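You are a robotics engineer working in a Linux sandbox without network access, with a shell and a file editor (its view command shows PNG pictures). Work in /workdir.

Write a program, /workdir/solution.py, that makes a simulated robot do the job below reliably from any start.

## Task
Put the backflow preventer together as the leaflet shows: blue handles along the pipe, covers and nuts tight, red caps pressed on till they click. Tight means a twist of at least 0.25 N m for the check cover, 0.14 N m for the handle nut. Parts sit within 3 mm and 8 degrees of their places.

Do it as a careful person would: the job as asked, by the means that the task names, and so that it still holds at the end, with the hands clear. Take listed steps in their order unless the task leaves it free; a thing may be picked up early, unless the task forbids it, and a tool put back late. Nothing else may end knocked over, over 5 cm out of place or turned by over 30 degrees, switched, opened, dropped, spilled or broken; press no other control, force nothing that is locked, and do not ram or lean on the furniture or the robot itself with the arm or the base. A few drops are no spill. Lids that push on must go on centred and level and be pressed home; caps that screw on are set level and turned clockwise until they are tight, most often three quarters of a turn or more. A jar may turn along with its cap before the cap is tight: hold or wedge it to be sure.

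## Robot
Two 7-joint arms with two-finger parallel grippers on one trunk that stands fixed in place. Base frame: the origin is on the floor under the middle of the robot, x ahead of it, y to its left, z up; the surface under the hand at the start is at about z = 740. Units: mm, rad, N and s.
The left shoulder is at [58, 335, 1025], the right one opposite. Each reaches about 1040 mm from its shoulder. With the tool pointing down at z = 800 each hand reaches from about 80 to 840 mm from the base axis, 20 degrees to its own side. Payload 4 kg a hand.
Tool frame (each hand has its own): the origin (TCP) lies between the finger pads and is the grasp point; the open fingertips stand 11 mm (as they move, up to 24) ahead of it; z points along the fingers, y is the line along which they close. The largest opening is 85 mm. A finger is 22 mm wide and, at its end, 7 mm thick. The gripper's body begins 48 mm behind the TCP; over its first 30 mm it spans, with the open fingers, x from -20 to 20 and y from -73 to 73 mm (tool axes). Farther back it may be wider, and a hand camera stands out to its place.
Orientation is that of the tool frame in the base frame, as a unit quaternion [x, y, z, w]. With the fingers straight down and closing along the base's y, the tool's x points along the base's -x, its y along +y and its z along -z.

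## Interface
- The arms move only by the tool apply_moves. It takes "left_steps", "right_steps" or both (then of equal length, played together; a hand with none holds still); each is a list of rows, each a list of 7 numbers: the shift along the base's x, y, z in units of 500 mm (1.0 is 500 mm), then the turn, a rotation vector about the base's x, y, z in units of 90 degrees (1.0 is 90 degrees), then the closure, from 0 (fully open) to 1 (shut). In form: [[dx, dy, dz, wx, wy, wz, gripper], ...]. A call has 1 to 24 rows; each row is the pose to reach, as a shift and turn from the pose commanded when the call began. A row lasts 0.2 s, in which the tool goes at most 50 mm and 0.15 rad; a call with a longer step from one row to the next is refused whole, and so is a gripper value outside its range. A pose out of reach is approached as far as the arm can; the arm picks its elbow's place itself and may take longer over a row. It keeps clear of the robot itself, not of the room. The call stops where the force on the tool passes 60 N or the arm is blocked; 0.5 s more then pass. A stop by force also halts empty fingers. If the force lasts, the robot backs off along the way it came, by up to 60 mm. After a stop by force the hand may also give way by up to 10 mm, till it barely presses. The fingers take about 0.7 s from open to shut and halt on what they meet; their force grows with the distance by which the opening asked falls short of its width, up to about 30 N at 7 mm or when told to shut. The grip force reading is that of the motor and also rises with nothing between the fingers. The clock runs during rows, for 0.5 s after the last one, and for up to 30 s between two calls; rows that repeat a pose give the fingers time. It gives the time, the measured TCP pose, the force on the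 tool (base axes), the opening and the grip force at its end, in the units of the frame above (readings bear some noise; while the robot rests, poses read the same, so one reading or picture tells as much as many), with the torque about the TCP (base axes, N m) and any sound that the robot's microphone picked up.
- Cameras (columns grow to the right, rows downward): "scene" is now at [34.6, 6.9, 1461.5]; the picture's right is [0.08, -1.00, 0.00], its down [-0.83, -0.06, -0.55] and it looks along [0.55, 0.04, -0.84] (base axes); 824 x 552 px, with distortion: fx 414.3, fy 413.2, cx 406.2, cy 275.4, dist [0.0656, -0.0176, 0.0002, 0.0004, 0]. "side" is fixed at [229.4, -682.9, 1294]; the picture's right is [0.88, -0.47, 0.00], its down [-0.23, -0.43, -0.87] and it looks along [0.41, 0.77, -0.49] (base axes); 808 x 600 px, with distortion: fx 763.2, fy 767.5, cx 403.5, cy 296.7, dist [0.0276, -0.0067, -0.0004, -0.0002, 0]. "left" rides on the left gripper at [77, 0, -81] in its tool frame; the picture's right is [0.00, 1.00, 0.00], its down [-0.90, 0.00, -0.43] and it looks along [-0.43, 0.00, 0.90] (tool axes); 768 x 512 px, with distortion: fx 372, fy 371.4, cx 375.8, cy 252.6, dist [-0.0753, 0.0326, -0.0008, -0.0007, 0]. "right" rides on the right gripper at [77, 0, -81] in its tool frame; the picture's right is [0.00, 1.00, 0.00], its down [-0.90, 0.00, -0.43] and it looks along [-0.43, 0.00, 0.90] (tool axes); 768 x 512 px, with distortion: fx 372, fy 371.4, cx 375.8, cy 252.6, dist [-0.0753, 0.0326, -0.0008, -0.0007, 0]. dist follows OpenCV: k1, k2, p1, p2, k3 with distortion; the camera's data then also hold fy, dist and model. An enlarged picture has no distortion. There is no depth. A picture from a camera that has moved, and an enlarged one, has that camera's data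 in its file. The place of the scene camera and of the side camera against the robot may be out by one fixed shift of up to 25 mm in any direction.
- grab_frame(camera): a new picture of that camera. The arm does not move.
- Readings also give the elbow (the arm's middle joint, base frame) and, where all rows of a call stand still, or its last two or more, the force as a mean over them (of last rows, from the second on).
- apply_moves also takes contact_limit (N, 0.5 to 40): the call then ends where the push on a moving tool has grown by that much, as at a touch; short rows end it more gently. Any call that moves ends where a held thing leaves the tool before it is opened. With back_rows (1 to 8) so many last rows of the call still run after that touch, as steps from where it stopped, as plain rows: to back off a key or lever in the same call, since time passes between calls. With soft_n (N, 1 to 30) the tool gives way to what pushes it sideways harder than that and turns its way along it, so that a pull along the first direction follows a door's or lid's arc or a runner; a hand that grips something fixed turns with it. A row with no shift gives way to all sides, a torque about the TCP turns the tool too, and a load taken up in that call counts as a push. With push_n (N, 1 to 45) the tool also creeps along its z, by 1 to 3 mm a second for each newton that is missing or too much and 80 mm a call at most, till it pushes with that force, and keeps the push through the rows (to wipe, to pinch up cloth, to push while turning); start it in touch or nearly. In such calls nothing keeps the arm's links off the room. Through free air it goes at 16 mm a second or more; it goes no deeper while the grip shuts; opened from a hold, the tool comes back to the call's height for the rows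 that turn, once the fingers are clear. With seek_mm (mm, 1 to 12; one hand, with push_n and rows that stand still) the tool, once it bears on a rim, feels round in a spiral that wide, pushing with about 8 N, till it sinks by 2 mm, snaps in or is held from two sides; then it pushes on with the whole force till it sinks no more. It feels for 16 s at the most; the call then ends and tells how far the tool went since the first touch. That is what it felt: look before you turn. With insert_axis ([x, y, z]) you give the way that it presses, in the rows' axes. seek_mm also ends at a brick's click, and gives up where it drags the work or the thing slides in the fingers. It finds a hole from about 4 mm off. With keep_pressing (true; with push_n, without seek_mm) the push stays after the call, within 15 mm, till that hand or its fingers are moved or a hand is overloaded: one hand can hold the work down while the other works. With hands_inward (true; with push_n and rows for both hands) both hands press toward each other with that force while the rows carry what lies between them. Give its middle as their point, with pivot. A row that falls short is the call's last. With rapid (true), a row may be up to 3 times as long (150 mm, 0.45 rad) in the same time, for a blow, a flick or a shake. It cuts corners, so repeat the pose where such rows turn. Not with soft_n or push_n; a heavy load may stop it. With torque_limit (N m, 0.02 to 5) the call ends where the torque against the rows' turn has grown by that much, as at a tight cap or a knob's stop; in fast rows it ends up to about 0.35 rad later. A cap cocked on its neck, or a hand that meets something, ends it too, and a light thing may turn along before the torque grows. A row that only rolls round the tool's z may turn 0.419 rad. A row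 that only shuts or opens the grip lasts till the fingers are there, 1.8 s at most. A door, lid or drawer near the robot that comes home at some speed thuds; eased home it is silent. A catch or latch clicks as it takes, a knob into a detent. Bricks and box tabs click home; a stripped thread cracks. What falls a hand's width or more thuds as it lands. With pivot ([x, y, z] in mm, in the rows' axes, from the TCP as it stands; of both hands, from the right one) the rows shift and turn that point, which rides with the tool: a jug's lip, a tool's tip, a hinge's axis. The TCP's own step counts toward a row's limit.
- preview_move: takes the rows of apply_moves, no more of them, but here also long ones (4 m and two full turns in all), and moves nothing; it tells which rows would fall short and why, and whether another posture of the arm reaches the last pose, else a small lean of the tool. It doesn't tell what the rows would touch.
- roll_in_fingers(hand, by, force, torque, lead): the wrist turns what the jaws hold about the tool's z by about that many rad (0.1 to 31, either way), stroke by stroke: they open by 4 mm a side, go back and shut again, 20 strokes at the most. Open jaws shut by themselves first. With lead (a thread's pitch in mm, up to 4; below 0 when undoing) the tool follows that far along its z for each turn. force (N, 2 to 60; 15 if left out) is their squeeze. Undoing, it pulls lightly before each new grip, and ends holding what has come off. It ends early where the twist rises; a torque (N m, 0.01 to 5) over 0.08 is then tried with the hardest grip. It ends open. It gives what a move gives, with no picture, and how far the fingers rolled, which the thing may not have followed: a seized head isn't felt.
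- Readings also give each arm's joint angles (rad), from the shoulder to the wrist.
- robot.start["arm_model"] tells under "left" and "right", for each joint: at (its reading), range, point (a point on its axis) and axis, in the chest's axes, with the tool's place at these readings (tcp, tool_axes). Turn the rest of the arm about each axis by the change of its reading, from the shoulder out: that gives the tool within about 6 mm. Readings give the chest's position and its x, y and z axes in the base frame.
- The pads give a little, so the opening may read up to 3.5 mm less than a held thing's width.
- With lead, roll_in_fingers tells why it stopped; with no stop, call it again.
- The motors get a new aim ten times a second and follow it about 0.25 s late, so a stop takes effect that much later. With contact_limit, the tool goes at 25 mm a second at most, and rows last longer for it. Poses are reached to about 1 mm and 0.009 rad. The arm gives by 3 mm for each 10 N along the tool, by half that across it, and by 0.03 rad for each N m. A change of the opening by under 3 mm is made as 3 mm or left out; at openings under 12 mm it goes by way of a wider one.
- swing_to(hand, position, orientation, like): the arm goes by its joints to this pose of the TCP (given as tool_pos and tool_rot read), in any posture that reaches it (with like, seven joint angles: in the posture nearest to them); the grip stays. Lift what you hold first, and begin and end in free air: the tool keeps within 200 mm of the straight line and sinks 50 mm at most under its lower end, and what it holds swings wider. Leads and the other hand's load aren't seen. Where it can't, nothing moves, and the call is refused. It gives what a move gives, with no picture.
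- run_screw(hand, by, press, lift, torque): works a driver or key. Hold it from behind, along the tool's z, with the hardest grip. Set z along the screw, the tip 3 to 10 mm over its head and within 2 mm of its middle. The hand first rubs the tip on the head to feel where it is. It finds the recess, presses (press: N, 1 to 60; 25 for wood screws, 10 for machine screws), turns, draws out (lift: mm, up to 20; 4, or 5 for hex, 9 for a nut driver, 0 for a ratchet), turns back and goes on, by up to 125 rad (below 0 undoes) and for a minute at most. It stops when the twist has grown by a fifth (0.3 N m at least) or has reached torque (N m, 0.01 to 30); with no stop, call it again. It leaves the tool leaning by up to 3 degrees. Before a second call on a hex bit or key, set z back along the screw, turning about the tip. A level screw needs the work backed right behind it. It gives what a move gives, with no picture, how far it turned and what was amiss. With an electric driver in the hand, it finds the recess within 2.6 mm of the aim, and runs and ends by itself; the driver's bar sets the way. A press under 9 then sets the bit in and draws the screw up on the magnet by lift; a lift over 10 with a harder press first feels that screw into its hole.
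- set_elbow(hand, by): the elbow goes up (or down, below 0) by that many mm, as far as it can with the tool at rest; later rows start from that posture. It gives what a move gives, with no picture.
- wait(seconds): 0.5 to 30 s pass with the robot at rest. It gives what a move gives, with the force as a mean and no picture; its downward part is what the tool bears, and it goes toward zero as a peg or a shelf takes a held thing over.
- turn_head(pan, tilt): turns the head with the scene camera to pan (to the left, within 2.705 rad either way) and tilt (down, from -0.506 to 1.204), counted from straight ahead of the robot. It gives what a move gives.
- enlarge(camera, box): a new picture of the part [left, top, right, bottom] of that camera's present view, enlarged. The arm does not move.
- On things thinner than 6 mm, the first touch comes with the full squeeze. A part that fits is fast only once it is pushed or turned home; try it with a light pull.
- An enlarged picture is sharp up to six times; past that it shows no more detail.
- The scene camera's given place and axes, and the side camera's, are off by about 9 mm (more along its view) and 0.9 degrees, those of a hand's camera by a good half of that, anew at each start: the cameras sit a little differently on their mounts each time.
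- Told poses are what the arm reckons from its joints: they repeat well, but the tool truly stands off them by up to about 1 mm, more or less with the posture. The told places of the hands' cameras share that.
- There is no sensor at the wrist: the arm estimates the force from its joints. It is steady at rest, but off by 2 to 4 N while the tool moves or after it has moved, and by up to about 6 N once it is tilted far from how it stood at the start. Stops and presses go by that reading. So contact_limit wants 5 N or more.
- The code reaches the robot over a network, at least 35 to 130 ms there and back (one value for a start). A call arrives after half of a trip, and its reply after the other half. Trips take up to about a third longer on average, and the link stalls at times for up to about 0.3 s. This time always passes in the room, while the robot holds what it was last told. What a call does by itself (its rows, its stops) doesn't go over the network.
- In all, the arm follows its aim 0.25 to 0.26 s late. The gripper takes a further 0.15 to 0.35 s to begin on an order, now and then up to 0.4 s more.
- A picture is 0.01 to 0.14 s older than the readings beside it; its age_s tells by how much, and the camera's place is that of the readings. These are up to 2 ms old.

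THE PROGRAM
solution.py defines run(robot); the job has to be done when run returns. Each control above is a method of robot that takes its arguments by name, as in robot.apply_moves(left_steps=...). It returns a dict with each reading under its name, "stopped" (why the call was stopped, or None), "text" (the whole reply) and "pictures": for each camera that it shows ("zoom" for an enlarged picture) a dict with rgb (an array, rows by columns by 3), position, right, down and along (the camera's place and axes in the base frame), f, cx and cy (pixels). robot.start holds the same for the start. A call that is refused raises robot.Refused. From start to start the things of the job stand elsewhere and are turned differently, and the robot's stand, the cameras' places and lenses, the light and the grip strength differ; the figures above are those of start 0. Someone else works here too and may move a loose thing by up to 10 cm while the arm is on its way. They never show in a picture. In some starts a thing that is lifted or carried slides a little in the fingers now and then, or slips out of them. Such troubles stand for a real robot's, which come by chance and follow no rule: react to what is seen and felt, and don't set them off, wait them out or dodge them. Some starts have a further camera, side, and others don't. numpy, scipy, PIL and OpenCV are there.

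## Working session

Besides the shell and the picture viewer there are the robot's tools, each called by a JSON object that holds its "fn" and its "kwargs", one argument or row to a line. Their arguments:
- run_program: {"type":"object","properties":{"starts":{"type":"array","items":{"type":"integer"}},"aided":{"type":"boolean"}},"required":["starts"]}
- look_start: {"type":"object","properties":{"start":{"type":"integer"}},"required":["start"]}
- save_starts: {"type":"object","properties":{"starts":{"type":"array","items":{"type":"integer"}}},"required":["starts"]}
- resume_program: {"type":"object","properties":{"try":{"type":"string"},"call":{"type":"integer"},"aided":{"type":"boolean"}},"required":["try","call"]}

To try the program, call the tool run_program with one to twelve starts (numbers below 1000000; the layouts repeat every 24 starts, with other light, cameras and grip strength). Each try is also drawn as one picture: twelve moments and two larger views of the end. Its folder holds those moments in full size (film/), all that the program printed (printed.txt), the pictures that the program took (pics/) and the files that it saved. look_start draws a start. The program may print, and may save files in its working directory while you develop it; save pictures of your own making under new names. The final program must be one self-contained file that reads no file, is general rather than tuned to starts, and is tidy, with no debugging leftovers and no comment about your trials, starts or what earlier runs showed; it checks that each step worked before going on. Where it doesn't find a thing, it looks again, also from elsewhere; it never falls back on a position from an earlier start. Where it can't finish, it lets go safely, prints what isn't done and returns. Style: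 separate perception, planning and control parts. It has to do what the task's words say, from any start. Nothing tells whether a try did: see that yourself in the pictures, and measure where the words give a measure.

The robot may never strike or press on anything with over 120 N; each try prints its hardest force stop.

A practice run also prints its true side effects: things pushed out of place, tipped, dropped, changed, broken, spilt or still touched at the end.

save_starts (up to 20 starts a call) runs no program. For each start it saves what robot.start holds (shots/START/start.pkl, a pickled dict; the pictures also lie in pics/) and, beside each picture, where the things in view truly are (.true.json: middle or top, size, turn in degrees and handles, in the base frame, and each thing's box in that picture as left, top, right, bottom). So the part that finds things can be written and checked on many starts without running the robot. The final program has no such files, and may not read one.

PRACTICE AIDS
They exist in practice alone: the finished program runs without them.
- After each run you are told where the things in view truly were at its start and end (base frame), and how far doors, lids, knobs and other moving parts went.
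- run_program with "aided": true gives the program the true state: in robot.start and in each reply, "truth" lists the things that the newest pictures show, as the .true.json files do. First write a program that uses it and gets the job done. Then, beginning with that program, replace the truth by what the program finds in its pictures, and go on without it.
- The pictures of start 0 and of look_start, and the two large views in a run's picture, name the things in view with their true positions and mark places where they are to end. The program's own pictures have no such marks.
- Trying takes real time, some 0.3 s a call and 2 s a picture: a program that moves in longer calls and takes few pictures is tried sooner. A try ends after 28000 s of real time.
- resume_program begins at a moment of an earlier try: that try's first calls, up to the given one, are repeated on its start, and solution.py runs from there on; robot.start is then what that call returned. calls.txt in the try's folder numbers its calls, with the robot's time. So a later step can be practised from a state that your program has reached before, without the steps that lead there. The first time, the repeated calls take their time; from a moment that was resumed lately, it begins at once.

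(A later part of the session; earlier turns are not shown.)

```bash
cd /workdir && grep -c "leant on" runs/0[234]*/calls.txt runs/0[234]*/say.txt 2>/dev/null | grep -v ":0"; grep -h "leant on" runs/0[234]*/say.txt | cut -c1-200; echo; grep -l "no room for the strokes" runs/0[234]*/say.txt; sed -n 715,748p runs/044_start206/say.txt | cut -c1-260; echo ...; sed -n 783,830p runs/044_start206/say.txt | cut -c1-260
```

```text
runs/025_start31/say.txt:4
runs/026_start62/say.txt:13
runs/026_start64/say.txt:19
runs/031_start79/say.txt:3
runs/031_start86/say.txt:7
runs/044_start208/say.txt:2
  .27 124.5  left_st=22 [552.9, 336.8, 933.2] F[0.1, -0.5, -1.0] T-0.07 o85.1/0.1 q[-1.3, -0.5, 1.4] the left upper arm leant on something, up to 25 N stops so far: 1 stopped in row 11 (left hand): th
  .28 128.6  left_st=11 [587.2, 255.0, 923.6] F[0.2, -0.7, 0.6] T-0.12 o85.1/0.1 q[-1.6, -1.6, 3.1] the left upper arm leant on something, up to 10 N stops so far: 1
  .30 132.4  left_st=20 [534.0, 219.9, 923.8] F[-1.2, -1.1, 0.0] T0.06 o85.1/0.0 q[-1.7, -1.3, 2.9] the left upper arm leant on something, up to 65 N hardest press of base, trunk or arm so far: 63 N s
  .32 137.2  left_st=24 [544.5, 239.0, 926.7] F[-0.4, 0.0, -0.8] T-0.06 o85.1/0.1 q[-1.6, -1.0, 2.1] the left upper arm leant on something, up to 43 N hardest press of base, trunk or arm so far: 63 N 
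  .429 780.9  left_st=24 [505.8, 201.8, 787.2] F[0.9, -0.3, 1.5] T-0.17 o25.9/0.1 q[-0.4, 1.9, 1.4] the left wrist leant on something, up to 60 N hardest press of base, trunk or arm so far: 59 N stops
  .443 815.5  left_st=23 [515.7, 195.8, 780.2] F[0.9, -0.6, 1.7] T-0.08 o25.9/0.1 q[0.0, 1.8, 1.5] the left wrist leant on something, up to 60 N hardest press of base, trunk or arm so far: 59 N stops 
  .444 816.9  left_st=2 [515.2, 195.8, 781.0] F[0.9, -0.8, 2.3] T-0.07 o34.0/0.0 q[0.0, 1.8, 1.5] the left wrist leant on something, up to 22 N hardest press of base, trunk or arm so far: 59 N stops s
  .445 818.7  left_st=6 [515.8, 170.3, 792.2] F[1.4, -0.1, 1.4] T0.06 o34.0/0.0 q[0.0, 1.9, 1.6] the left wrist leant on something, up to 40 N hardest press of base, trunk or arm so far: 59 N stops so
  .446 819.9  left_st=3 [519.9, 165.7, 789.0] F[0.5, 0.3, 2.1] T0.06 o34.0/0.1 q[0.0, 1.9, 1.6] the left wrist leant on something, up to 43 N hardest press of base, trunk or arm so far: 59 N stops so 
  .447 824.2  left_st=18 [508.7, 240.8, 844.4] F[-0.9, 1.5, 1.8] T0.03 o40.0/0.1 q[-0.2, 0.8, 1.4] the left wrist leant on something, up to 13 N hardest press of base, trunk or arm so far: 59 N stops 
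  .696 1336.2  left_st=21 [493.0, 190.8, 770.2] F[-1.0, 0.5, 1.2] T-0.22 o25.9/0.1 q[-0.3, 2.0, 1.3] the left wrist leant on something, up to 34 N hardest press of base, trunk or arm so far: 59 N stop
  .697 1337.6  left_st=2 [492.9, 191.7, 771.6] F[-1.9, 1.3, 7.0] T-0.2 o33.1/0.2 q[-0.3, 2.0, 1.3] the left wrist leant on something, up to 17 N hardest press of base, trunk or arm so far: 59 N stops 
  .698 1339.4  left_st=6 [501.0, 164.6, 781.6] F[0.1, 0.1, 1.5] T-0.1 o34.0/0.1 q[-0.2, 2.0, 1.4] the left wrist leant on something, up to 16 N hardest press of base, trunk or arm so far: 59 N stops s
  .699 1343.3  left_st=16 [487.3, 246.2, 846.6] F[0.1, 1.1, 1.2] T-0.01 o40.0/0.0 q[-0.2, 0.8, 1.1] the left wrist leant on something, up to 7 N hardest press of base, trunk or arm so far: 59 N stops 
  .762 1478.4  left_st=17 [479.4, 192.4, 777.1] F[0.2, -0.2, 2.7] T-0.28 o25.9/0.0 q[-0.1, 2.0, 1.7] left hand out of reach, approached as far as the arm can: row 10 (row 10: joint 6 at its end (1 is 
  .763 1480.1  left_st=2 [478.8, 193.4, 777.2] F[-0.9, 0.6, 2.2] T-0.21 o33.7/0.0 q[-0.1, 2.0, 1.7] the left wrist leant on something, up to 26 N hardest press of base, trunk or arm so far: 59 N stops
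  .764 1481.9  left_st=6 [487.9, 166.8, 788.4] F[-0.1, 2.0, 0.0] T-0.16 o34.0/0.0 q[0.0, 2.0, 1.7] the left wrist leant on something, up to 17 N hardest press of base, trunk or arm so far: 59 N stops 
  .431 751.2  left_st=7 [603.1, 480.2, 780.3] F[1.0, -1.8, 3.7] T-0.35 o25.2/0.1 q[0.5, 2.0, -1.3] left hand out of reach, approached as far as the arm can: row 5 (row 5: joint 6 at its end (1 is at t
  .432 752.5  left_st=2 [603.6, 480.3, 780.0] F[1.0, -1.6, 3.4] T-0.25 o33.2/0.1 q[0.5, 2.0, -1.3] the left forearm leant on something, up to 9 N stops so far: 1
  .433 754.3  left_st=6 [591.5, 480.2, 800.6] F[2.4, 1.5, 3.6] T-0.37 o33.2/0.1 q[0.5, 2.0, -1.3] the left forearm leant on something, up to 25 N stops so far: 1
  .434 755.4  left_st=3 [592.3, 480.0, 801.0] F[1.9, 1.1, 3.6] T-0.33 o33.2/0.0 q[0.5, 2.0, -1.3] the left forearm leant on something, up to 39 N hardest press of base, trunk or arm so far: 36 N stops
  .435 756.9  left_st=10 [587.6, 482.6, 804.3] F[2.3, 1.4, 1.3] T-0.23 o40.5/0.1 q[0.5, 2.0, -1.2] the left forearm leant on something, up to 76 N hardest press of base, trunk or arm so far: 48 N stop
  .437 759.7  left_st=6 [587.8, 482.5, 819.1] F[0.8, 2.3, 1.6] T-0.15 o48.5/0.1 q[0.5, 2.0, -1.3] the left forearm leant on something, up to 39 N hardest press of base, trunk or arm so far: 48 N stops
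  .438 760.6  left_st=4 [587.7, 481.8, 823.2] F[1.0, 0.8, 2.6] T-0.19 o48.5/0.1 q[0.5, 2.1, -1.3] the left forearm leant on something, up to 18 N hardest press of base, trunk or arm so far: 48 N stops
  .439 762.4 swing hand=left positio=[400.0, 470.0, 1000.0] like=[-0.08, 0.22, -0.58, 1.48, 0.12, 1.48, 0.0] orienta=[1.0, -0.0, 0.0, 0.0] [588.4, 487.8, 848.1] F[2.7, -0.1, 0.0] T-0.34 o48.5/0.1 q[0.
  .440 766.6  left_st=18 [419.4, 230.1, 1009.3] F[0.4, -3.0, 1.5] T0.07 o0.0/28.7 q[-0.0, 1.1, -0.3] the left forearm leant on something, up to 6 N hardest press of base, trunk or arm so far: 48 N sto
  .486 850.1  left_st=10 [597.6, 480.3, 778.9] F[0.6, 1.9, 1.3] T-0.07 o26.0/0.1 q[0.2, 1.7, -1.2] the left forearm leant on something, up to 74 N hardest press of base, trunk or arm so far: 48 N stop
  .487 851.4  left_st=2 [597.6, 480.2, 779.0] F[0.7, 1.9, 1.2] T-0.08 o34.0/0.2 q[0.2, 1.7, -1.2] the left forearm leant on something, up to 7 N hardest press of base, trunk or arm so far: 48 N stops 
  .488 852.5  left_st=6 [600.4, 479.7, 784.7] F[-0.6, 1.4, 1.1] T-0.02 o34.0/0.0 q[0.2, 1.8, -1.2] the left forearm leant on something, up to 38 N hardest press of base, trunk or arm so far: 48 N stop
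  .489 854.6  left_st=5 [600.0, 479.1, 943.6] F[1.2, 1.7, 1.4] T-0.17 o34.0/0.0 q[-0.1, 2.0, -1.4] the left forearm leant on something, up to 24 N hardest press of base, trunk or arm so far: 48 N stop
  .490 860.6 swing hand=left positio=[400.0, 470.0, 1000.0] like=[-0.08, 0.22, -0.58, 1.48, 0.12, 1.48, 0.0] orienta=[1.0, -0.0, 0.0, 0.0] [400.0, 469.5, 1000.3] F[0.0, -2.3, 1.8] T-0.07 o34.0/0.1 q[-
  .587 1061.2  left_st=7 [595.3, 486.2, 780.5] F[0.7, 0.6, 0.6] T-0.09 o26.0/0.0 q[0.5, 1.7, -1.0] the left forearm leant on something, up to 98 N hardest press of base, trunk or arm so far: 48 N stop
  .589 1063.8  left_st=6 [598.1, 487.1, 789.9] F[0.3, -0.5, 0.9] T-0.11 o34.0/0.0 q[0.5, 1.7, -1.0] the left forearm leant on something, up to 29 N hardest press of base, trunk or arm so far: 48 N sto
  .590 1064.9  left_st=5 [598.8, 486.7, 844.5] F[0.3, -0.1, 3.6] T-0.13 o34.0/0.0 q[0.5, 1.8, -1.1] the left forearm leant on something, up to 39 N hardest press of base, trunk or arm so far: 48 N sto
  .591 1066.1 swing hand=left positio=[400.0, 470.0, 1000.0] like=[-0.08, 0.22, -0.58, 1.48, 0.12, 1.48, 0.0] orienta=[1.0, -0.0, 0.0, 0.0] [595.8, 488.3, 847.7] F[0.8, -0.5, 2.8] T-0.24 o34.0/0.1 q[0
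  .592 1070.2  left_st=18 [439.9, 169.9, 1010.0] F[0.6, 0.7, 1.6] T-0.07 o0.0/27.5 q[0.2, 1.1, -0.4] the left forearm leant on something, up to 4 N hardest press of base, trunk or arm so far: 48 N sto
  .744 1525.2  left_st=22 [465.1, 143.2, 810.1] F[1.2, 0.8, -2.5] T-0.24 o53.6/45.0 q[-1.1, 0.3, -0.3] the left upper arm leant on something, up to 23 N stops so far: 1 stopped in row 16 (left hand): 
  .745 1526.6  left_st=8 [455.6, 145.1, 807.7] F[1.2, -1.3, -0.6] T0.0 o53.6/44.4 q[-1.1, 0.3, -0.4] the left upper arm leant on something, up to 35 N stops so far: 2 stopped in row 3 (left hand): the
  .746 1528.8  left_st=7 [447.3, 139.2, 809.8] F[0.2, 0.2, -3.7] T-0.01 o53.6/44.1 q[-1.1, 0.2, -0.5] the left upper arm leant on something, up to 71 N hardest press of base, trunk or arm so far: 70 N
  .469 927.9  right_s=24 [565.4, -38.2, 895.9] F[-0.5, -0.2, -0.8] T-0.15 o8.9/37.3 q[-1.8, 0.6, 1.0] the right upper arm leant on something, up to 20 N stops so far: 1 stopped in row 24 (right hand):
  .470 932.2  right_s=18 [438.0, 192.7, 792.6] F[0.2, 0.5, -0.2] T0.04 o8.9/36.5 q[-0.6, 1.2, -0.2] the right upper arm leant on something, up to 9 N stops so far: 1
  .607 1242.8  right_s=24 [567.2, -35.7, 895.3] F[0.3, 0.4, -1.7] T-0.11 o8.9/37.3 q[-1.8, 0.6, 1.1] the right upper arm leant on something, up to 6 N stops so far: 1
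  .608 1243.9  right_s=2 [566.4, -35.4, 894.8] F[0.4, 0.9, -1.4] T-0.12 o8.9/36.9 q[-1.8, 0.6, 1.1] the right upper arm leant on something, up to 6 N stops so far: 1
  .610 1245.5  right_s=4 [565.1, -31.2, 878.2] F[0.0, -0.1, -1.4] T-0.04 o8.9/36.7 q[-1.7, 0.6, 1.2] the right upper arm leant on something, up to 36 N hardest press of base, trunk or arm so far: 36 N
  .611 1246.8  right_s=3 [567.2, -36.1, 875.3] F[-0.7, -0.5, -1.2] T-0.08 o8.9/37.0 q[-1.7, 0.6, 1.2] the right upper arm leant on something, up to 42 N hardest press of base, trunk or arm so far: 41 
  .614 1248.5  right_s=3 [566.1, -36.4, 873.5] F[-0.4, -0.2, -2.0] T-0.07 o8.9/36.2 q[-1.7, 0.5, 1.2] the right upper arm leant on something, up to 28 N hardest press of base, trunk or arm so far: 41 
  .382 659.9  left_st=12 [589.2, 483.6, 806.8] F[-0.6, -0.6, 2.6] T0.06 o25.5/0.1 e1225 q[-0.8, 0.2, 1.1, 1.8] the left upper arm leant on something, up to 99 N hardest press of base, trunk or arm so 
  .385 672.1  left_st=17 [585.7, 483.1, 817.5] F[-0.5, -0.3, 3.3] T0.06 o25.5/0.1 e1232 q[-0.8, 0.2, 1.1, 1.7] the left upper arm leant on something, up to 95 N hardest press of base, trunk or arm so 

runs/044_start206/say.txt
  .689 1441.7  right_s=3 [402.7, 14.5, 860.8] F[-1.8, -0.2, 0.1] T0.07 o12.8/19.6 e1367 q[-0.2, 0.2, 0.9, -0.0]
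  .690 1443.5  contact=6.0 right_s=6 [402.4, 14.8, 853.2] F[-1.8, 1.7, 4.7] T0.0 o12.8/18.9 e1365 q[-0.2, 0.2, 0.9, -0.1]
lowered short 0.56 [0.14 0.26]
  .691 1445.2  push_n=6 insert_=[0, 0, -1] right_s=6 [402.4, 14.8, 853.2] F[-1.7, 0.7, 6.2] T0.0 o12.8/18.7 e1365 q[-0.2, 0.2, 0.9, -0.1]
  .692 1478.5 roll_ hand=right by=7.5 force=25 torque=0.25 lead=1.25 [402.3, 15.1, 851.1] F[0.5, -0.1, 0.6] T-0.01 o21.2/0.1 e1367 q[0.1, -0.1, 0.8, -1.0] fingers rolled: 7.505 strokes: 4
rolled 7.5 height 84.8 tips 86.61
  .693 1479.7  right_s=3 [402.1, 14.8, 846.9] F[-0.2, -1.0, 0.5] T0.03 o21.2/0.0 e1362 q[0.1, -0.1, 0.9, -1.0]
  .694 1513.3 roll_ hand=right by=7.5 force=25 torque=0.25 lead=1.25 [402.7, 15.7, 846.3] F[1.0, 0.2, 0.3] T-0.01 o21.2/0.1 e1355 q[0.4, -0.3, 0.9, -2.0] fingers rolled: 7.505 strokes: 4
rolled 7.5 height 83.3 tips 81.81
  .695 1514.5  right_s=3 [402.0, 14.7, 846.1] F[-0.3, -1.3, 1.0] T-0.06 o21.2/0.0 e1355 q[0.4, -0.3, 0.9, -2.0]
  .696 1547.6 roll_ hand=right by=7.5 force=25 torque=0.25 lead=1.25 [402.2, 15.5, 845.0] F[0.7, 0.7, 0.1] T0.08 o21.2/0.0 e1334 q[0.8, -0.6, 1.0, -3.1] fingers rolled: 7.505 strokes: 3
rolled 7.5 height 81.8 tips 80.51
  .697 1548.8  right_s=3 [402.2, 15.4, 844.9] F[0.7, -0.5, -1.2] T0.09 o21.2/0.1 e1332 q[0.8, -0.6, 1.0, -3.0]
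  .698 1592.4 roll_ hand=right by=7.5 force=25 torque=0.25 lead=1.25 [402.3, 15.3, 843.9] F[-0.1, 0.8, -2.0] T0.06 o21.2/0.0 e1361 q[0.3, -0.2, 0.8, -1.5] fingers rolled: 7.505 strokes: 4
rolled 7.5 height 80.3 tips 79.41
  .699 1593.5  right_s=3 [402.4, 14.4, 844.8] F[-0.2, 0.4, 0.0] T0.05 o21.2/0.1 e1360 q[0.3, -0.2, 0.9, -1.5]
  .700 1627.5 roll_ hand=right by=7.5 force=25 torque=0.25 lead=1.25 [402.8, 15.2, 843.5] F[-1.1, -1.1, 0.2] T0.0 o21.2/0.0 e1348 q[0.6, -0.5, 0.9, -2.5] fingers rolled: 7.505 strokes: 4
rolled 7.5 height 78.8 tips 79.01
  .701 1628.7  right_s=3 [402.3, 14.9, 845.3] F[-2.0, 0.2, -0.3] T0.01 o21.2/0.1 e1347 q[0.6, -0.5, 0.9, -2.5]
  .702 1695.2 roll_ hand=right by=7.5 force=25 torque=0.25 lead=1.25 [402.2, 14.8, 846.6] F[-1.4, -1.2, -0.5] T-0.06 o20.3/0.0 e1076 q[1.9, -1.4, 1.9, -3.1] fingers rolled: 3.91 strokes: 10
rolled 3.9 height 78.1 tips 82.11
  .703 1696.4  right_s=3 [402.2, 14.8, 846.6] F[-1.2, -1.2, -0.5] T-0.04 o20.3/0.0 e1076 q[1.9, -1.4, 1.9, -3.1]
  .704 1697.6  right_s=3 [402.2, 14.8, 846.6] F[-1.3, -1.3, -0.4] T-0.05 o20.3/0.1 e1076 q[1.9, -1.4, 1.9, -3.1]
  .705 1728.8 roll_ hand=right by=7.5 force=25 torque=0.21 lead=1.25 [402.4, 14.8, 846.7] F[-1.9, 0.0, -0.3] T-0.1 o13.1/26.7 e1076 q[1.9, -1.4, 1.9, -3.1] fingers rolled: 0.035 strokes: 5 stopped: the arm has no room for the strokes
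rolled 0.0 height 77.7 tips 82.21
  .706 1730.1  right_s=3 [402.4, 14.7, 846.7] F[-2.0, -0.3, -0.1] T-0.04 o21.2/0.1 e1076 q[1.9, -1.4, 1.9, -3.1]
  .707 1731.3  right_s=3 [402.4, 14.7, 846.7] F[-1.8, -0.4, -0.3] T-0.04 o21.2/0.1 e1075 q[1.9, -1.4, 1.9, -3.1]
  .708 1761.5 roll_ hand=right by=7.5 force=25 torque=0.18 lead=1.25 [402.4, 14.8, 846.7] F[-2.0, -0.5, -0.6] T-0.06 o12.8/26.2 e1068 q[1.9, -1.4, 1.9, -3.1] fingers rolled: 0.035 strokes: 5 stopped: the arm has no room for the strokes
rolled 0.0 height 77.3 tips 82.21
  .709 1762.7  right_s=3 [402.3, 14.7, 846.7] F[-1.9, -0.5, -0.6] T-0.03 o21.2/0.1 e1070 q[1.9, -1.4, 1.9, -3.1]
  .710 1763.9  right_s=3 [402.3, 14.7, 846.7] F[-1.9, -0.5, -0.8] T-0.03 o21.2/0.0 e1070 q[1.9, -1.4, 1.9, -3.1]
  .711 1793.7 roll_ hand=right by=7.5 force=25 torque=0.18 lead=1.25 [402.3, 14.7, 846.8] F[-2.4, -0.5, -1.0] T-0.04 o12.8/26.8 e1068 q[1.9, -1.4, 1.9, -3.1] fingers rolled: 0.035 strokes: 5 stopped: the arm has no room for the strokes
rolled 0.0 height 76.9 tips 82.31
  .712 1794.9  right_s=3 [402.3, 14.7, 846.8] F[-2.3, -0.3, -1.0] T-0.02 o21.2/0.1 e1068 q[1.9, -1.4, 1.9, -3.1]
...
  .752 1943.2  left_st=24 [523.0, -16.8, 898.7] F[-1.0, -0.3, -0.2] T0.01 o0.0/22.0 e1320 q[-0.5, 0.6, 1.2, 1.3]
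  .753 1943.9  left_st=1 [522.9, -16.7, 898.4] F[-1.1, -0.2, -0.1] T0.01 o0.0/21.5 e1320 q[-0.5, 0.6, 1.2, 1.3]
  .756 1948.0  left_st=17 [523.3, 0.1, 898.0] F[-1.4, -0.8, -0.6] T-0.04 o0.0/22.0 e1331 q[-0.3, 0.2, 1.2, 0.3]
  .759 1951.8  left_st=15 [567.7, 3.5, 948.7] F[0.4, -2.4, -1.3] T-0.17 o0.0/21.8 e1280 q[-0.0, -0.1, 1.6, -0.8]
  .762 1954.8  left_st=11 [531.2, -2.5, 898.6] F[0.2, -1.5, 0.1] T-0.19 o0.0/22.0 e1344 q[0.2, -0.4, 1.1, -1.7]
  .765 1957.5  left_st=10 [525.0, -3.0, 898.7] F[0.9, -1.2, -1.0] T-0.04 o0.0/21.8 e1361 q[0.4, -0.4, 0.9, -2.3]
calibrate left [527.64 -10.92 740.38] [-0.18  0.05 -6.54] match 0.61 [-2.89  7.14 -5.  ] [ 0.24  0.99 -0.86]
  .768 1963.6  left_st=20 [399.9, 469.7, 999.2] F[0.5, 0.7, -1.1] T-0.15 o0.0/21.8 e1438 q[0.2, -0.0, 1.1, 0.4]
  .769 1968.9  right_s=23 [521.6, -68.5, 915.8] F[0.1, 0.6, 0.0] T-0.02 o0.0/19.3 e1328 q[-0.8, 0.6, 1.2, 1.8]
  .770 1971.1  right_s=8 [540.0, -10.4, 897.9] F[1.8, -1.4, 1.5] T0.0 o0.0/20.3 e1286 q[-0.8, 0.7, 1.3, 2.1]
  .773 1974.7  right_s=14 [523.5, -3.1, 899.1] F[0.7, 0.1, 1.2] T0.15 o0.0/19.4 e1311 q[-0.5, 0.6, 1.3, 1.0]
  .776 1978.8  right_s=17 [518.2, -18.9, 898.4] F[0.7, -1.0, 0.2] T0.06 o0.0/19.7 e1340 q[-0.3, 0.2, 1.1, -0.1]
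  .779 1982.5  right_s=15 [558.6, -37.2, 949.1] F[-0.7, -0.2, 0.0] T-0.04 o0.0/19.2 e1321 q[-0.1, -0.1, 1.4, -1.1]
  .782 1985.5  right_s=11 [526.1, -19.5, 898.4] F[0.6, 0.4, -0.3] T0.09 o0.0/19.9 e1363 q[0.2, -0.3, 0.9, -2.0]
calibrate right [527.84 -10.54 739.52] [-0.17 -0.08 -7.13] match 0.59 [-0.47  4.08  3.15] [-0.08  0.09  0.09]
  .785 1990.8  right_s=17 [399.2, -449.7, 999.8] F[1.3, 0.0, -0.8] T0.04 o0.0/19.1 e1439 q[0.1, -0.0, 1.1, 0.4]
  .786 1993.0  left_st=8 [409.8, 300.1, 1010.0] F[0.6, 0.3, -0.7] T-0.28 o0.0/21.5 e1444 q[0.0, 0.0, 1.1, -0.1]
  .788 1994.8  left_st=6 [535.3, 300.4, 1009.9] F[0.9, -0.2, 1.1] T-0.04 o0.0/22.2 e1437 q[0.1, 0.0, 0.8, -0.1]
  .790 1996.9  left_st=7 [695.0, 299.9, 1010.2] F[0.2, 1.2, 0.0] T-0.1 o0.0/22.6 e1395 q[0.1, 0.0, 0.7, -0.1]
  .792 1999.3  left_st=9 [694.8, 520.3, 1010.2] F[0.2, 1.3, 0.6] T-0.37 o0.0/21.7 e1380 q[-0.1, -0.2, 0.8, 0.5]
  .794 2001.4  left_st=7 [534.9, 520.0, 1010.3] F[0.2, 1.0, -0.9] T-0.5 o0.0/21.9 e1425 q[-0.1, -0.2, 0.9, 0.6]
  .796 2003.2  left_st=6 [410.0, 520.0, 1009.9] F[0.5, -0.9, -0.6] T-0.25 o0.0/21.6 e1437 q[-0.0, -0.0, 1.1, 0.6]
  .798 2004.8  left_st=4 [400.2, 469.9, 999.8] F[0.3, -1.5, -1.5] T-0.32 o0.0/22.3 e1438 q[-0.1, 0.0, 1.1, 0.4]
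  .799 2008.7  right_s=17 [410.6, 40.0, 1009.5] F[-0.8, -0.8, -0.2] T0.09 o0.0/19.6 e1399 q[-0.3, 0.2, 1.3, -1.0]
  .801 2010.6  right_s=6 [535.2, 39.8, 1009.8] F[-1.7, 0.2, -1.4] T0.0 o0.0/19.8 e1382 q[-0.2, 0.4, 1.1, -1.0]
  .803 2012.7  right_s=7 [695.0, 39.4, 1010.1] F[-1.2, -1.1, -0.1] T0.13 o0.0/19.2 e1316 q[-0.1, 0.5, 1.1, -0.8]
  .805 2015.5  right_s=11 [695.3, -240.1, 1010.7] F[2.0, 0.3, 0.6] T0.08 o0.0/19.6 e1389 q[-0.3, 0.3, 0.8, -0.4]
  .807 2017.6  right_s=7 [534.3, -240.1, 1009.8] F[1.9, 1.6, 0.1] T-0.09 o0.0/19.3 e1434 q[-0.3, 0.2, 0.8, -0.4]
  .809 2019.4  right_s=6 [409.6, -239.8, 1009.8] F[1.1, 0.6, -0.4] T0.01 o0.0/20.0 e1443 q[-0.3, 0.1, 1.1, -0.3]
survey body [528.25 -11.04 739.95] -7.217186762920855 0.5869130220864612
stock nut[666. 442. 762.] t0 r0.39;
  .811 2025.8  right_s=9 [399.9, -449.8, 1000.0] F[0.3, 1.3, 1.2] T0.04 o0.0/19.5 e1439 q[-0.1, 0.0, 1.1, 0.3]
  .812 2029.6  left_st=16 [394.7, 16.0, 923.2] F[0.6, -0.4, -1.0] T-0.1 o0.0/21.5 e1390 q[-0.5, 0.3, 1.0, 0.1]
  .814 2034.9  left_st=23 [402.5, 13.5, 922.9] F[1.3, -0.8, 0.1] T-0.29 o0.0/22.1 e1406 q[0.0, -0.3, 0.9, -1.8]
inspect nut [400.62   5.75 824.09] moved [-0.6   0.58 -0.78] foot 820.9 tilt 0.0 match 0.75 out 0.54
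  at place nut [-0.61  0.34  2.17] tilt 0.9 yaw 29 match 0.78 HOME
  at place nut [-0.67  0.5   2.22] tilt 0.1 yaw 29 match 0.75 HOME
  .816 2038.1  left_st=9 [401.0, 5.4, 858.8] F[-0.1, -0.8, -1.4] T-0.05 o24.8/0.0 e1375 q[0.0, -0.0, 0.8, -1.7]
body [-0.26  1.45  0.23] [-0.1  -0.05  0.61] z 740.18 seen 0.60 match 0.68
  .818 2039.4  left_st=3 [401.1, 5.4, 858.9] F[-0.1, -0.7, -0.9] T-0.09 o24.8/0.1 e1373 q[0.0, -0.0, 0.9, -1.7]
  .819 2040.8  left_st=4 [401.0, 5.5, 845.9] F[-0.2, -0.4, -0.6] T-0.08 o24.8/0.1 e1370 q[0.0, -0.0, 0.8, -1.7]
  .820 2052.4 roll_ hand=left by=7.5 force=25 torque=0.18 lead=1.25 [400.8, 6.0, 846.0] F[0.5, -1.4, -0.3] T-0.09 o21.2/0.0 e1369 q[-0.0, 0.0, 0.8, -1.6] fingers rolled: 0.035 strokes: 2 stopped: the twist at the wrist rose to the torque asked for
rolled 0.0 height 80.3 tips 81.57
  .821 2054.1  left_st=6 [400.8, 5.7, 881.2] F[-0.7, -0.4, 0.1] T0.1 o21.2/0.0 e1383 q[-0.0, 0.0, 0.9, -1.6]
  .822 2055.7  left_st=2 [400.8, 5.7, 881.3] F[-0.9, -0.5, 0.3] T0.1 o60.5/0.0 e1383 q[-0.0, 0.0, 0.9, -1.6]
  at place nut [0.04 0.4  2.08] tilt 1.6 yaw 25 match 0.73 HOME
===== nut left (128, 0) [666. 442. 762.] 2055.7 real 3630
  .824 2059.9  left_st=17 [667.9, 429.8, 860.3] F[0.6, -0.2, -0.7] T-0.02 o40.3/0.0 e1287 q[0.3, -0.2, 1.2, -1.4]
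```

View /workdir/runs/044_start208/film.png

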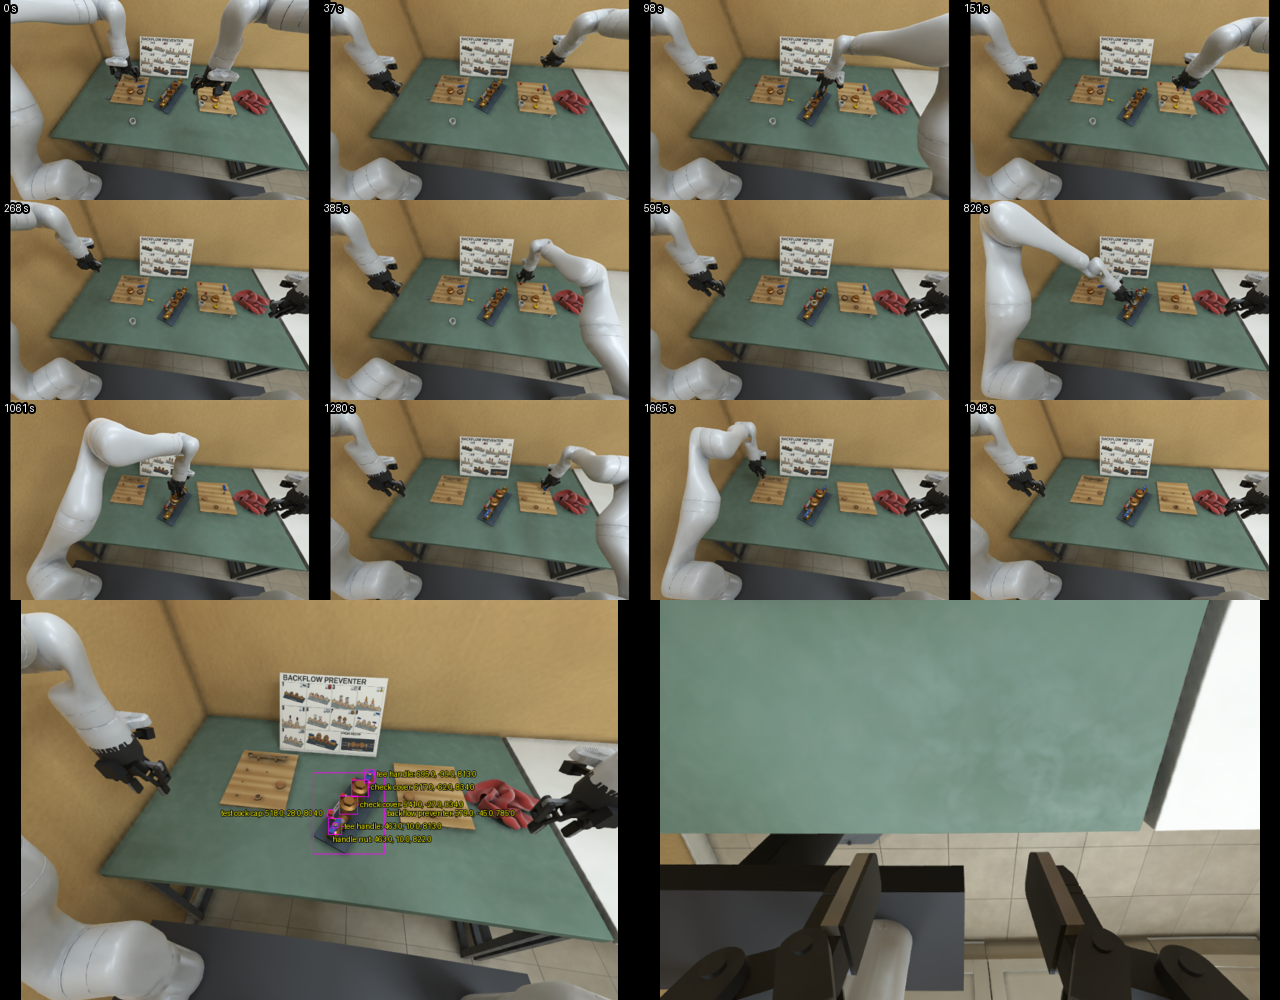

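```bash
cd /workdir && ls && wc -l src/*.py && cat src/40_arm.py src/60_hand.py
```

```text
__pycache__
ba0.py
blocks.py
brief.sh
camtool.py
dev.py
dev_unwind.py
devresume.py
devrun.py
dv.py
e1.py
e10.py
e11.py
e2.py
e3.py
e4.py
e5.py
e6.py
e7.py
e8.py
e9.py
ed.py
final.py
final_solution.py
fit2.py
fitbody.py
fitparts.py
helix.py
helix2.py
helix3.py
mk.sh
mont.py
ortho.py
parts_data.py
pics
rs.py
runs
shots
show.py
solution.py
src
src_024b
src_026b
src_027
src_034
src_037
src_038
src_040
src_043
start0
starts.py
t_boards.py
t_cap.py
t_ch.py
t_cling.py
t_feet.py
t_gask.py
t_ground.py
t_gs.py
t_gs2.py
t_inv.py
t_joint.py
t_lean.py
t_ledge.py
t_nut.py
t_peg.py
t_pinch.py
t_place.py
t_plan.py
t_seen.py
t_share.py
t_sl.py
t_slide.py
t_slides.py
t_spr.py
t_stray.py
t_tip.py
t_top.py
t_wire.py
t_wire2.py
t_wood.py
t_x.py
tints.py
tmp
tr1.py
truth.py
tune.py
xl2.py
xl3.py
xlib.py
    28 src/00_dev.py
    11 src/10_a_header.py
   200 src/10_geometry.py
   163 src/20_parts.py
   235 src/30_vision.py
   323 src/32_find.py
   154 src/34_measure.py
   104 src/40_arm.py
   361 src/42_plan.py
   185 src/60_hand.py
   179 src/62_look.py
   278 src/64_handle.py
   192 src/66_job.py
  2413 total


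# ======================================================================================
# Planning: what an arm can reach, and by which way
# ======================================================================================

DOWN = np.diag([-1.0, 1.0, -1.0])
TRUNK = 260.0                       # a wrist keeps this far from the robot's middle


def tool_rot(yaw, lean=(0, 0, 0)):
    """The tool turned by yaw from its resting orientation, then leant by a horizontal rotation vector."""
    return turn(lean) @ turn(yaw * UP) @ DOWN


def yaw_and_lean(rot):
    lean = rotvec_of(swing(-UP, rot[:, 2])) if rot[2, 2] > -1 + 1e-10 else np.zeros(3)
    return heading((turn(-lean) @ rot @ DOWN)[:, 0]), lean


def righted(tool, most):
    """The tool's pose with no more than this lean."""
    yaw, lean = yaw_and_lean(tool[:3, :3])
    return pose(tool[:3, 3], tool_rot(yaw, unit(lean) * min(length(lean), most)))


def between(start, goal, step, turn_step, laps=0):
    """Poses along the straight line from start to goal, which turn the short way round and so many laps more."""
    (yaw0, lean0), (yaw1, lean1) = yaw_and_lean(start[:3, :3]), yaw_and_lean(goal[:3, :3])
    shift, by = goal[:3, 3] - start[:3, 3], wrap(yaw1 - yaw0) + 2 * np.pi * laps
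    count = int(np.ceil(max(length(shift) / step, np.hypot(by, length(lean1 - lean0)) / turn_step, 1)))
    return [pose(start[:3, 3] + shift * t, tool_rot(yaw0 + by * t, lean0 + (lean1 - lean0) * t))
            for t in np.arange(1, count + 1) / count]


class Reach:
    """A shoulder-elbow-wrist model of one arm, with the elbow up."""

    def __init__(self, model, chest):
        point = np.array(model["point"])
        self.shoulder = point[1] + chest
        self.upper, self.fore = length(point[3] - point[1]), length(point[5] - point[3])
        self.hand = length(model["tcp"] - point[5])
        self.roll_sign = -np.sign(np.dot(model["axis"][6], np.array(model["tool_axes"])[2]))
        self.bend_limit = model["range"][5][1]
        self.missed = []

    def wrist(self, tool):
        return tool[:3, 3] - self.hand * tool[:3, 2]

    def azimuth(self, point):
        return heading(point - self.shoulder)

    def elbow(self, tool):
        line = self.wrist(tool) - self.shoulder
        span, along = length(line), unit(line)
        near = min((span ** 2 + self.upper ** 2 - self.fore ** 2) / (2 * span), self.upper)
        return self.shoulder + near * along + np.sqrt(self.upper ** 2 - near ** 2) * unit(UP - along[2] * along)

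    def ring(self, tool):
        """The wrist's level distance from the shoulder, and the least and most that it may be at that height."""
        line = self.wrist(tool) - self.shoulder
        least = max(280 ** 2 - line[2] ** 2, self.fore ** 2 - (self.upper - line[2]) ** 2, 150 ** 2) ** 0.5
        return length(line[:2]), least, max((self.upper + self.fore - 12) ** 2 - line[2] ** 2, 0) ** 0.5

    def spare(self, tool):
        """How far, in mm, the pose is from being out of reach; below zero if it is."""
        out, least, most = self.ring(tool)
        bend = angle_between(self.wrist(tool) - self.elbow(tool), tool[:3, 2])
        return min(most - out, out - least, (self.bend_limit - 0.08 - bend) * 200, length(self.wrist(tool)[:2]) - TRUNK)

    def strain(self, *tools):
        """A cost for working in these poses. It grows near the arm's limits, the sooner the more the tool leans,
        with a wrist bent backward, and near poses that the arm has failed to reach."""
        spare = min(self.spare(tool) for tool in tools)
        twist = abs(self.twist(tools[0])) if spare > 0 else np.inf
        if twist > 2.9:
            return np.inf
        return (0.3 * max(25 - spare, 0) + 0.5 * twist + 14 * max(twist - 2.4 + 1.2 * (1 + tools[0][2, 2]), 0)
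                + 40 * max(-0.1 - np.dot(*self.hinge(tools[0])), 0)
                + sum(40 for other in self.missed if apart(other, tools[0]) < 80))

    def pulled_in(self, tool):
        """The nearest pose at this height that the arm reaches with ease."""
        out, least, most = self.ring(tool)
        return shifted(tool, (np.clip(out, least + 20, most - 6) - out) * level(self.azimuth(self.wrist(tool))))

    def hinge(self, tool):
        """The wrist's axis of bending, as long as the sine of the bend; and that axis with the hand hanging down."""
        return (np.cross(tool[:3, 2], unit(self.wrist(tool) - self.elbow(tool))),
                np.cross(level(self.azimuth(self.wrist(tool))), UP))

    def twist(self, tool):
        """The last joint's angle: zero with the camera on the far side, growing with yaw."""
        hinge, across = self.hinge(tool)
        hinge = hinge * np.sign(hinge @ across) + 0.1 * across
        return -float(np.arctan2(hinge @ tool[:3, 0], hinge @ tool[:3, 1]))

    def laps(self, start, goal, twist):
        """The whole turns to add to the short way from start to goal, for the last joint to stay in its range."""
        twist += wrap(self.twist(start) - twist)
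        twist += (wrap(yaw_and_lean(goal[:3, :3])[0] - yaw_and_lean(start[:3, :3])[0])
                  - wrap(self.azimuth(self.wrist(goal)) - self.azimuth(self.wrist(start))))
        return round((self.twist(goal) - twist) / (2 * np.pi))


# ======================================================================================
# Control: one hand
# ======================================================================================

class Setback(Exception):
    """A step did not go as planned; it may be tried again."""


class Missing(Setback):
    """A thing is not where it was thought to be."""


class Unreachable(Setback):
    """The arm has run into its limits, or has been blocked."""


def setback_for(stop):
    """The setback that goes with the robot's reason for stopping."""
    if "out of reach" in stop or "arm was blocked" in stop:
        return Unreachable(stop)
    return Missing(stop) if "held thing left" in stop else Setback(stop)


class Link:
    """The robot's controls, with its latest readings and the sounds that it has heard."""

    def __init__(self, robot):
        self.robot, self.readings, self.sounds = robot, robot.start, []

    def call(self, control, **arguments):
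        try:
            reply = getattr(self.robot, control)(**arguments)
        except self.robot.Refused as refusal:
            raise Setback(f"{control} was refused: {refusal}") from refusal
        if "left_tool_pos" in reply:
            self.readings = reply
        self.sounds += [line for line in reply["text"].splitlines() if line.startswith("heard")]
        trace(self, control, arguments, reply)  #DEV
        return reply


class Hand:
    """Moves one arm and its gripper, and keeps track of the pose last commanded and of what it holds."""

    def __init__(self, link, side):
        self.link, self.side = link, side
        start = link.robot.start
        self.reach = Reach(start["arm_model"][side], np.array(start["chest position"]))
        self.posture = self.reading("joint angles")
        self.aim, self.asked = self.pose, min(self.opening, 85.0)
        self.mount, self.lens = CAMERA_MOUNT, start["pictures"][side]
        self.tint = None                        # the table's colour in this camera
        self.load, self.hold = None, None       # the part held, with its pose in the tool's frame, and how
        self.taken = None                       # that part as it was taken, or as it last slid to

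    def reading(self, name):
        return np.array(self.link.readings[f"{self.side}_{name}"], float)

    @property
    def pose(self):
        return pose(self.reading("tool_pos"), Rotation.from_quat(self.reading("tool_rot")).as_matrix())

    @property
    def opening(self):
        return float(self.reading("opening"))

    @property
    def twist(self):
        return self.reach.roll_sign * self.reading("joint angles")[6]

    @property
    def tangled(self):
        """Whether the forearm has rolled over or the wrist bends far backward, which leaves little room to move."""
        roll, bend = self.reading("joint angles")[4:6]
        return abs(roll) > 1.8 or bend < -0.9

    @property
    def pinching(self):
        """Whether something keeps the fingers from closing as far as they were asked to."""
        return self.opening > self.asked + 1.0

    @property
    def ring_swung(self):
        """Whether a ring that was taken by its wall has swung round in the fingers."""
        return self.hold is WALL_PINCH and (self.opening < FLAT_RING or self.load.match < RING_MATCH)

    @property
    def points(self):
        """Points on the hand and its load, in the tool's frame."""
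        load = [apply(self.load.pose, self.load.kind.shape.vertices)] if self.load else []
        return np.vstack([HAND_POINTS, finger_points(round(self.opening)), finger_points(round(self.asked)), *load])

    def play(self, poses, **options):
        """Runs through the poses, with a pause after a long turn or a deep lean. Tells why it stopped, if it did."""
        def far(p):
            return (length(rotvec_of(p[:3, :3] @ self.aim[:3, :3].T)) > 2.67
                    or (p[2, 2] > -0.79 and angle_between(p[:3, 2], self.aim[:3, 2]) > 0.35))

        while poses:
            rows = [np.r_[(p[:3, 3] - self.aim[:3, 3]) / 500,
                          rotvec_of(p[:3, :3] @ self.aim[:3, :3].T) / (np.pi / 2), 1 - self.asked / 85]
                    for p in poses[:24]]
            count = next((k + 1 for k, p in enumerate(poses[:24]) if far(p)), len(rows))
            reply = self.link.call("apply_moves", **options,
                                   **{f"{self.side}_steps": [row.tolist() for row in rows[:count]]})
            why = reply["stopped"] or ("a pose was out of reach" if "out of reach" in reply["text"] else None)
            if why and "held thing left" in why and self.pinching:
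                self.aim = self.pose
                count = 1 + int(np.argmin([apart(p, self.aim) for p in poses[:count]]))
                poses = self.line(*poses[count:count + 1]) + poses[count + 1:]
            elif why or "push_n" in options:
                self.aim = self.pose
                return why
            else:
                self.aim, poses = poses[count - 1], poses[count:]
                if length(rows[count - 1][3:6]) > 0.1:
                    self.raise_elbow()
        return None

    def raise_elbow(self):
        """As the tool turns, the arm may swing its elbow out and down toward the table. This brings it back up."""
        sag = self.reach.elbow(self.pose)[2] - self.reading("elbow")[2]
        if sag > 100:
            self.link.call("set_elbow", hand=self.side, by=float(sag - 30))

    def line(self, *goals, step=42.0):
        """The rows' poses for going through the goals in straight lines."""
        return [p for start, goal in zip((self.aim, *goals), goals) for p in between(start, goal, step, 0.13)]

    def move(self, *goals, step=42.0):
        """Moves through the goals and comes to rest at the last."""
        why = self.play(self.line(*goals, step=step) + [goals[-1]] * 2)
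        if not why and length(self.pose[:3, 3] - self.aim[:3, 3]) > 1.2:
            self.aim = self.pose
            why = self.play(self.line(goals[-1], step=10) + [goals[-1]] * 2)
        if why:
            raise setback_for(why)
        self.aim = nudged(self.aim, 0.3 * np.r_[self.pose[:3, 3] - self.aim[:3, 3],
                                                rotvec_of(self.pose[:3, :3] @ self.aim[:3, :3].T)])

    def adjust(self, goal):
        """A short move that brings the measured pose, not the commanded one, to the goal."""
        self.move(goal @ inverse(self.pose) @ self.aim, step=8)

    def feel(self, by, limit=6.0, step=2.0):
        """Moves by this shift till something is touched. Gives the distance left."""
        count, goal = int(np.clip(np.ceil(length(by) / step), 1, 22)), self.pose[:3, 3] + by
        why = self.play([shifted(self.aim, by * min(k / count, 1)) for k in range(1, count + 2)], contact_limit=limit)
        if why and "out of reach" in why:
            raise Unreachable(why)
        return max(float((goal - self.pose[:3, 3]) @ unit(by)), 0.0) if why else 0.0

    def push(self, force, **options):
        """Presses straight down for a moment."""
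        self.play([self.aim] * 6, push_n=force, insert_axis=[0, 0, -1], **options)

    def grip(self, opening):
        self.asked = float(np.clip(opening, 0, 85))
        self.play([self.aim] * 2)

    def use(self, control, **arguments):
        """Calls one of the robot's own routines for this hand, and gives its report."""
        reply = self.link.call(control, hand=self.side, **arguments)
        self.aim = self.pose
        return reply["text"]

    def picture(self, box=None):
        """A view through the hand's camera: the whole of it, or this box of pixels enlarged."""
        if box is None:
            picture = self.link.call("grab_frame", camera=self.side)["pictures"][self.side]
        else:
            picture = self.link.call("enlarge", camera=self.side, box=[int(v) for v in box])["pictures"]["zoom"]
        keep(self, picture, box)  #DEV
        return View(picture, self.pose, self.mount, self.tint, self.opening)

    def close_up(self, point, span):
        """An enlarged view, span mm high, round this point."""
        local = apply(inverse(self.pose @ self.mount), point)
        size = np.array(np.shape(self.lens["rgb"])[1::-1])
        half = size / size[1] * np.clip(round(span * self.lens["f"] / local[2] / 4) * 2, size[1] // 12, size[1] // 2)
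        middle = np.clip(np.round(local[:2] / local[2] * self.lens["f"] + (self.lens["cx"], self.lens["cy"])),
                         half, size - half)
        return self.picture([*(middle - half), *(middle + half)])
```

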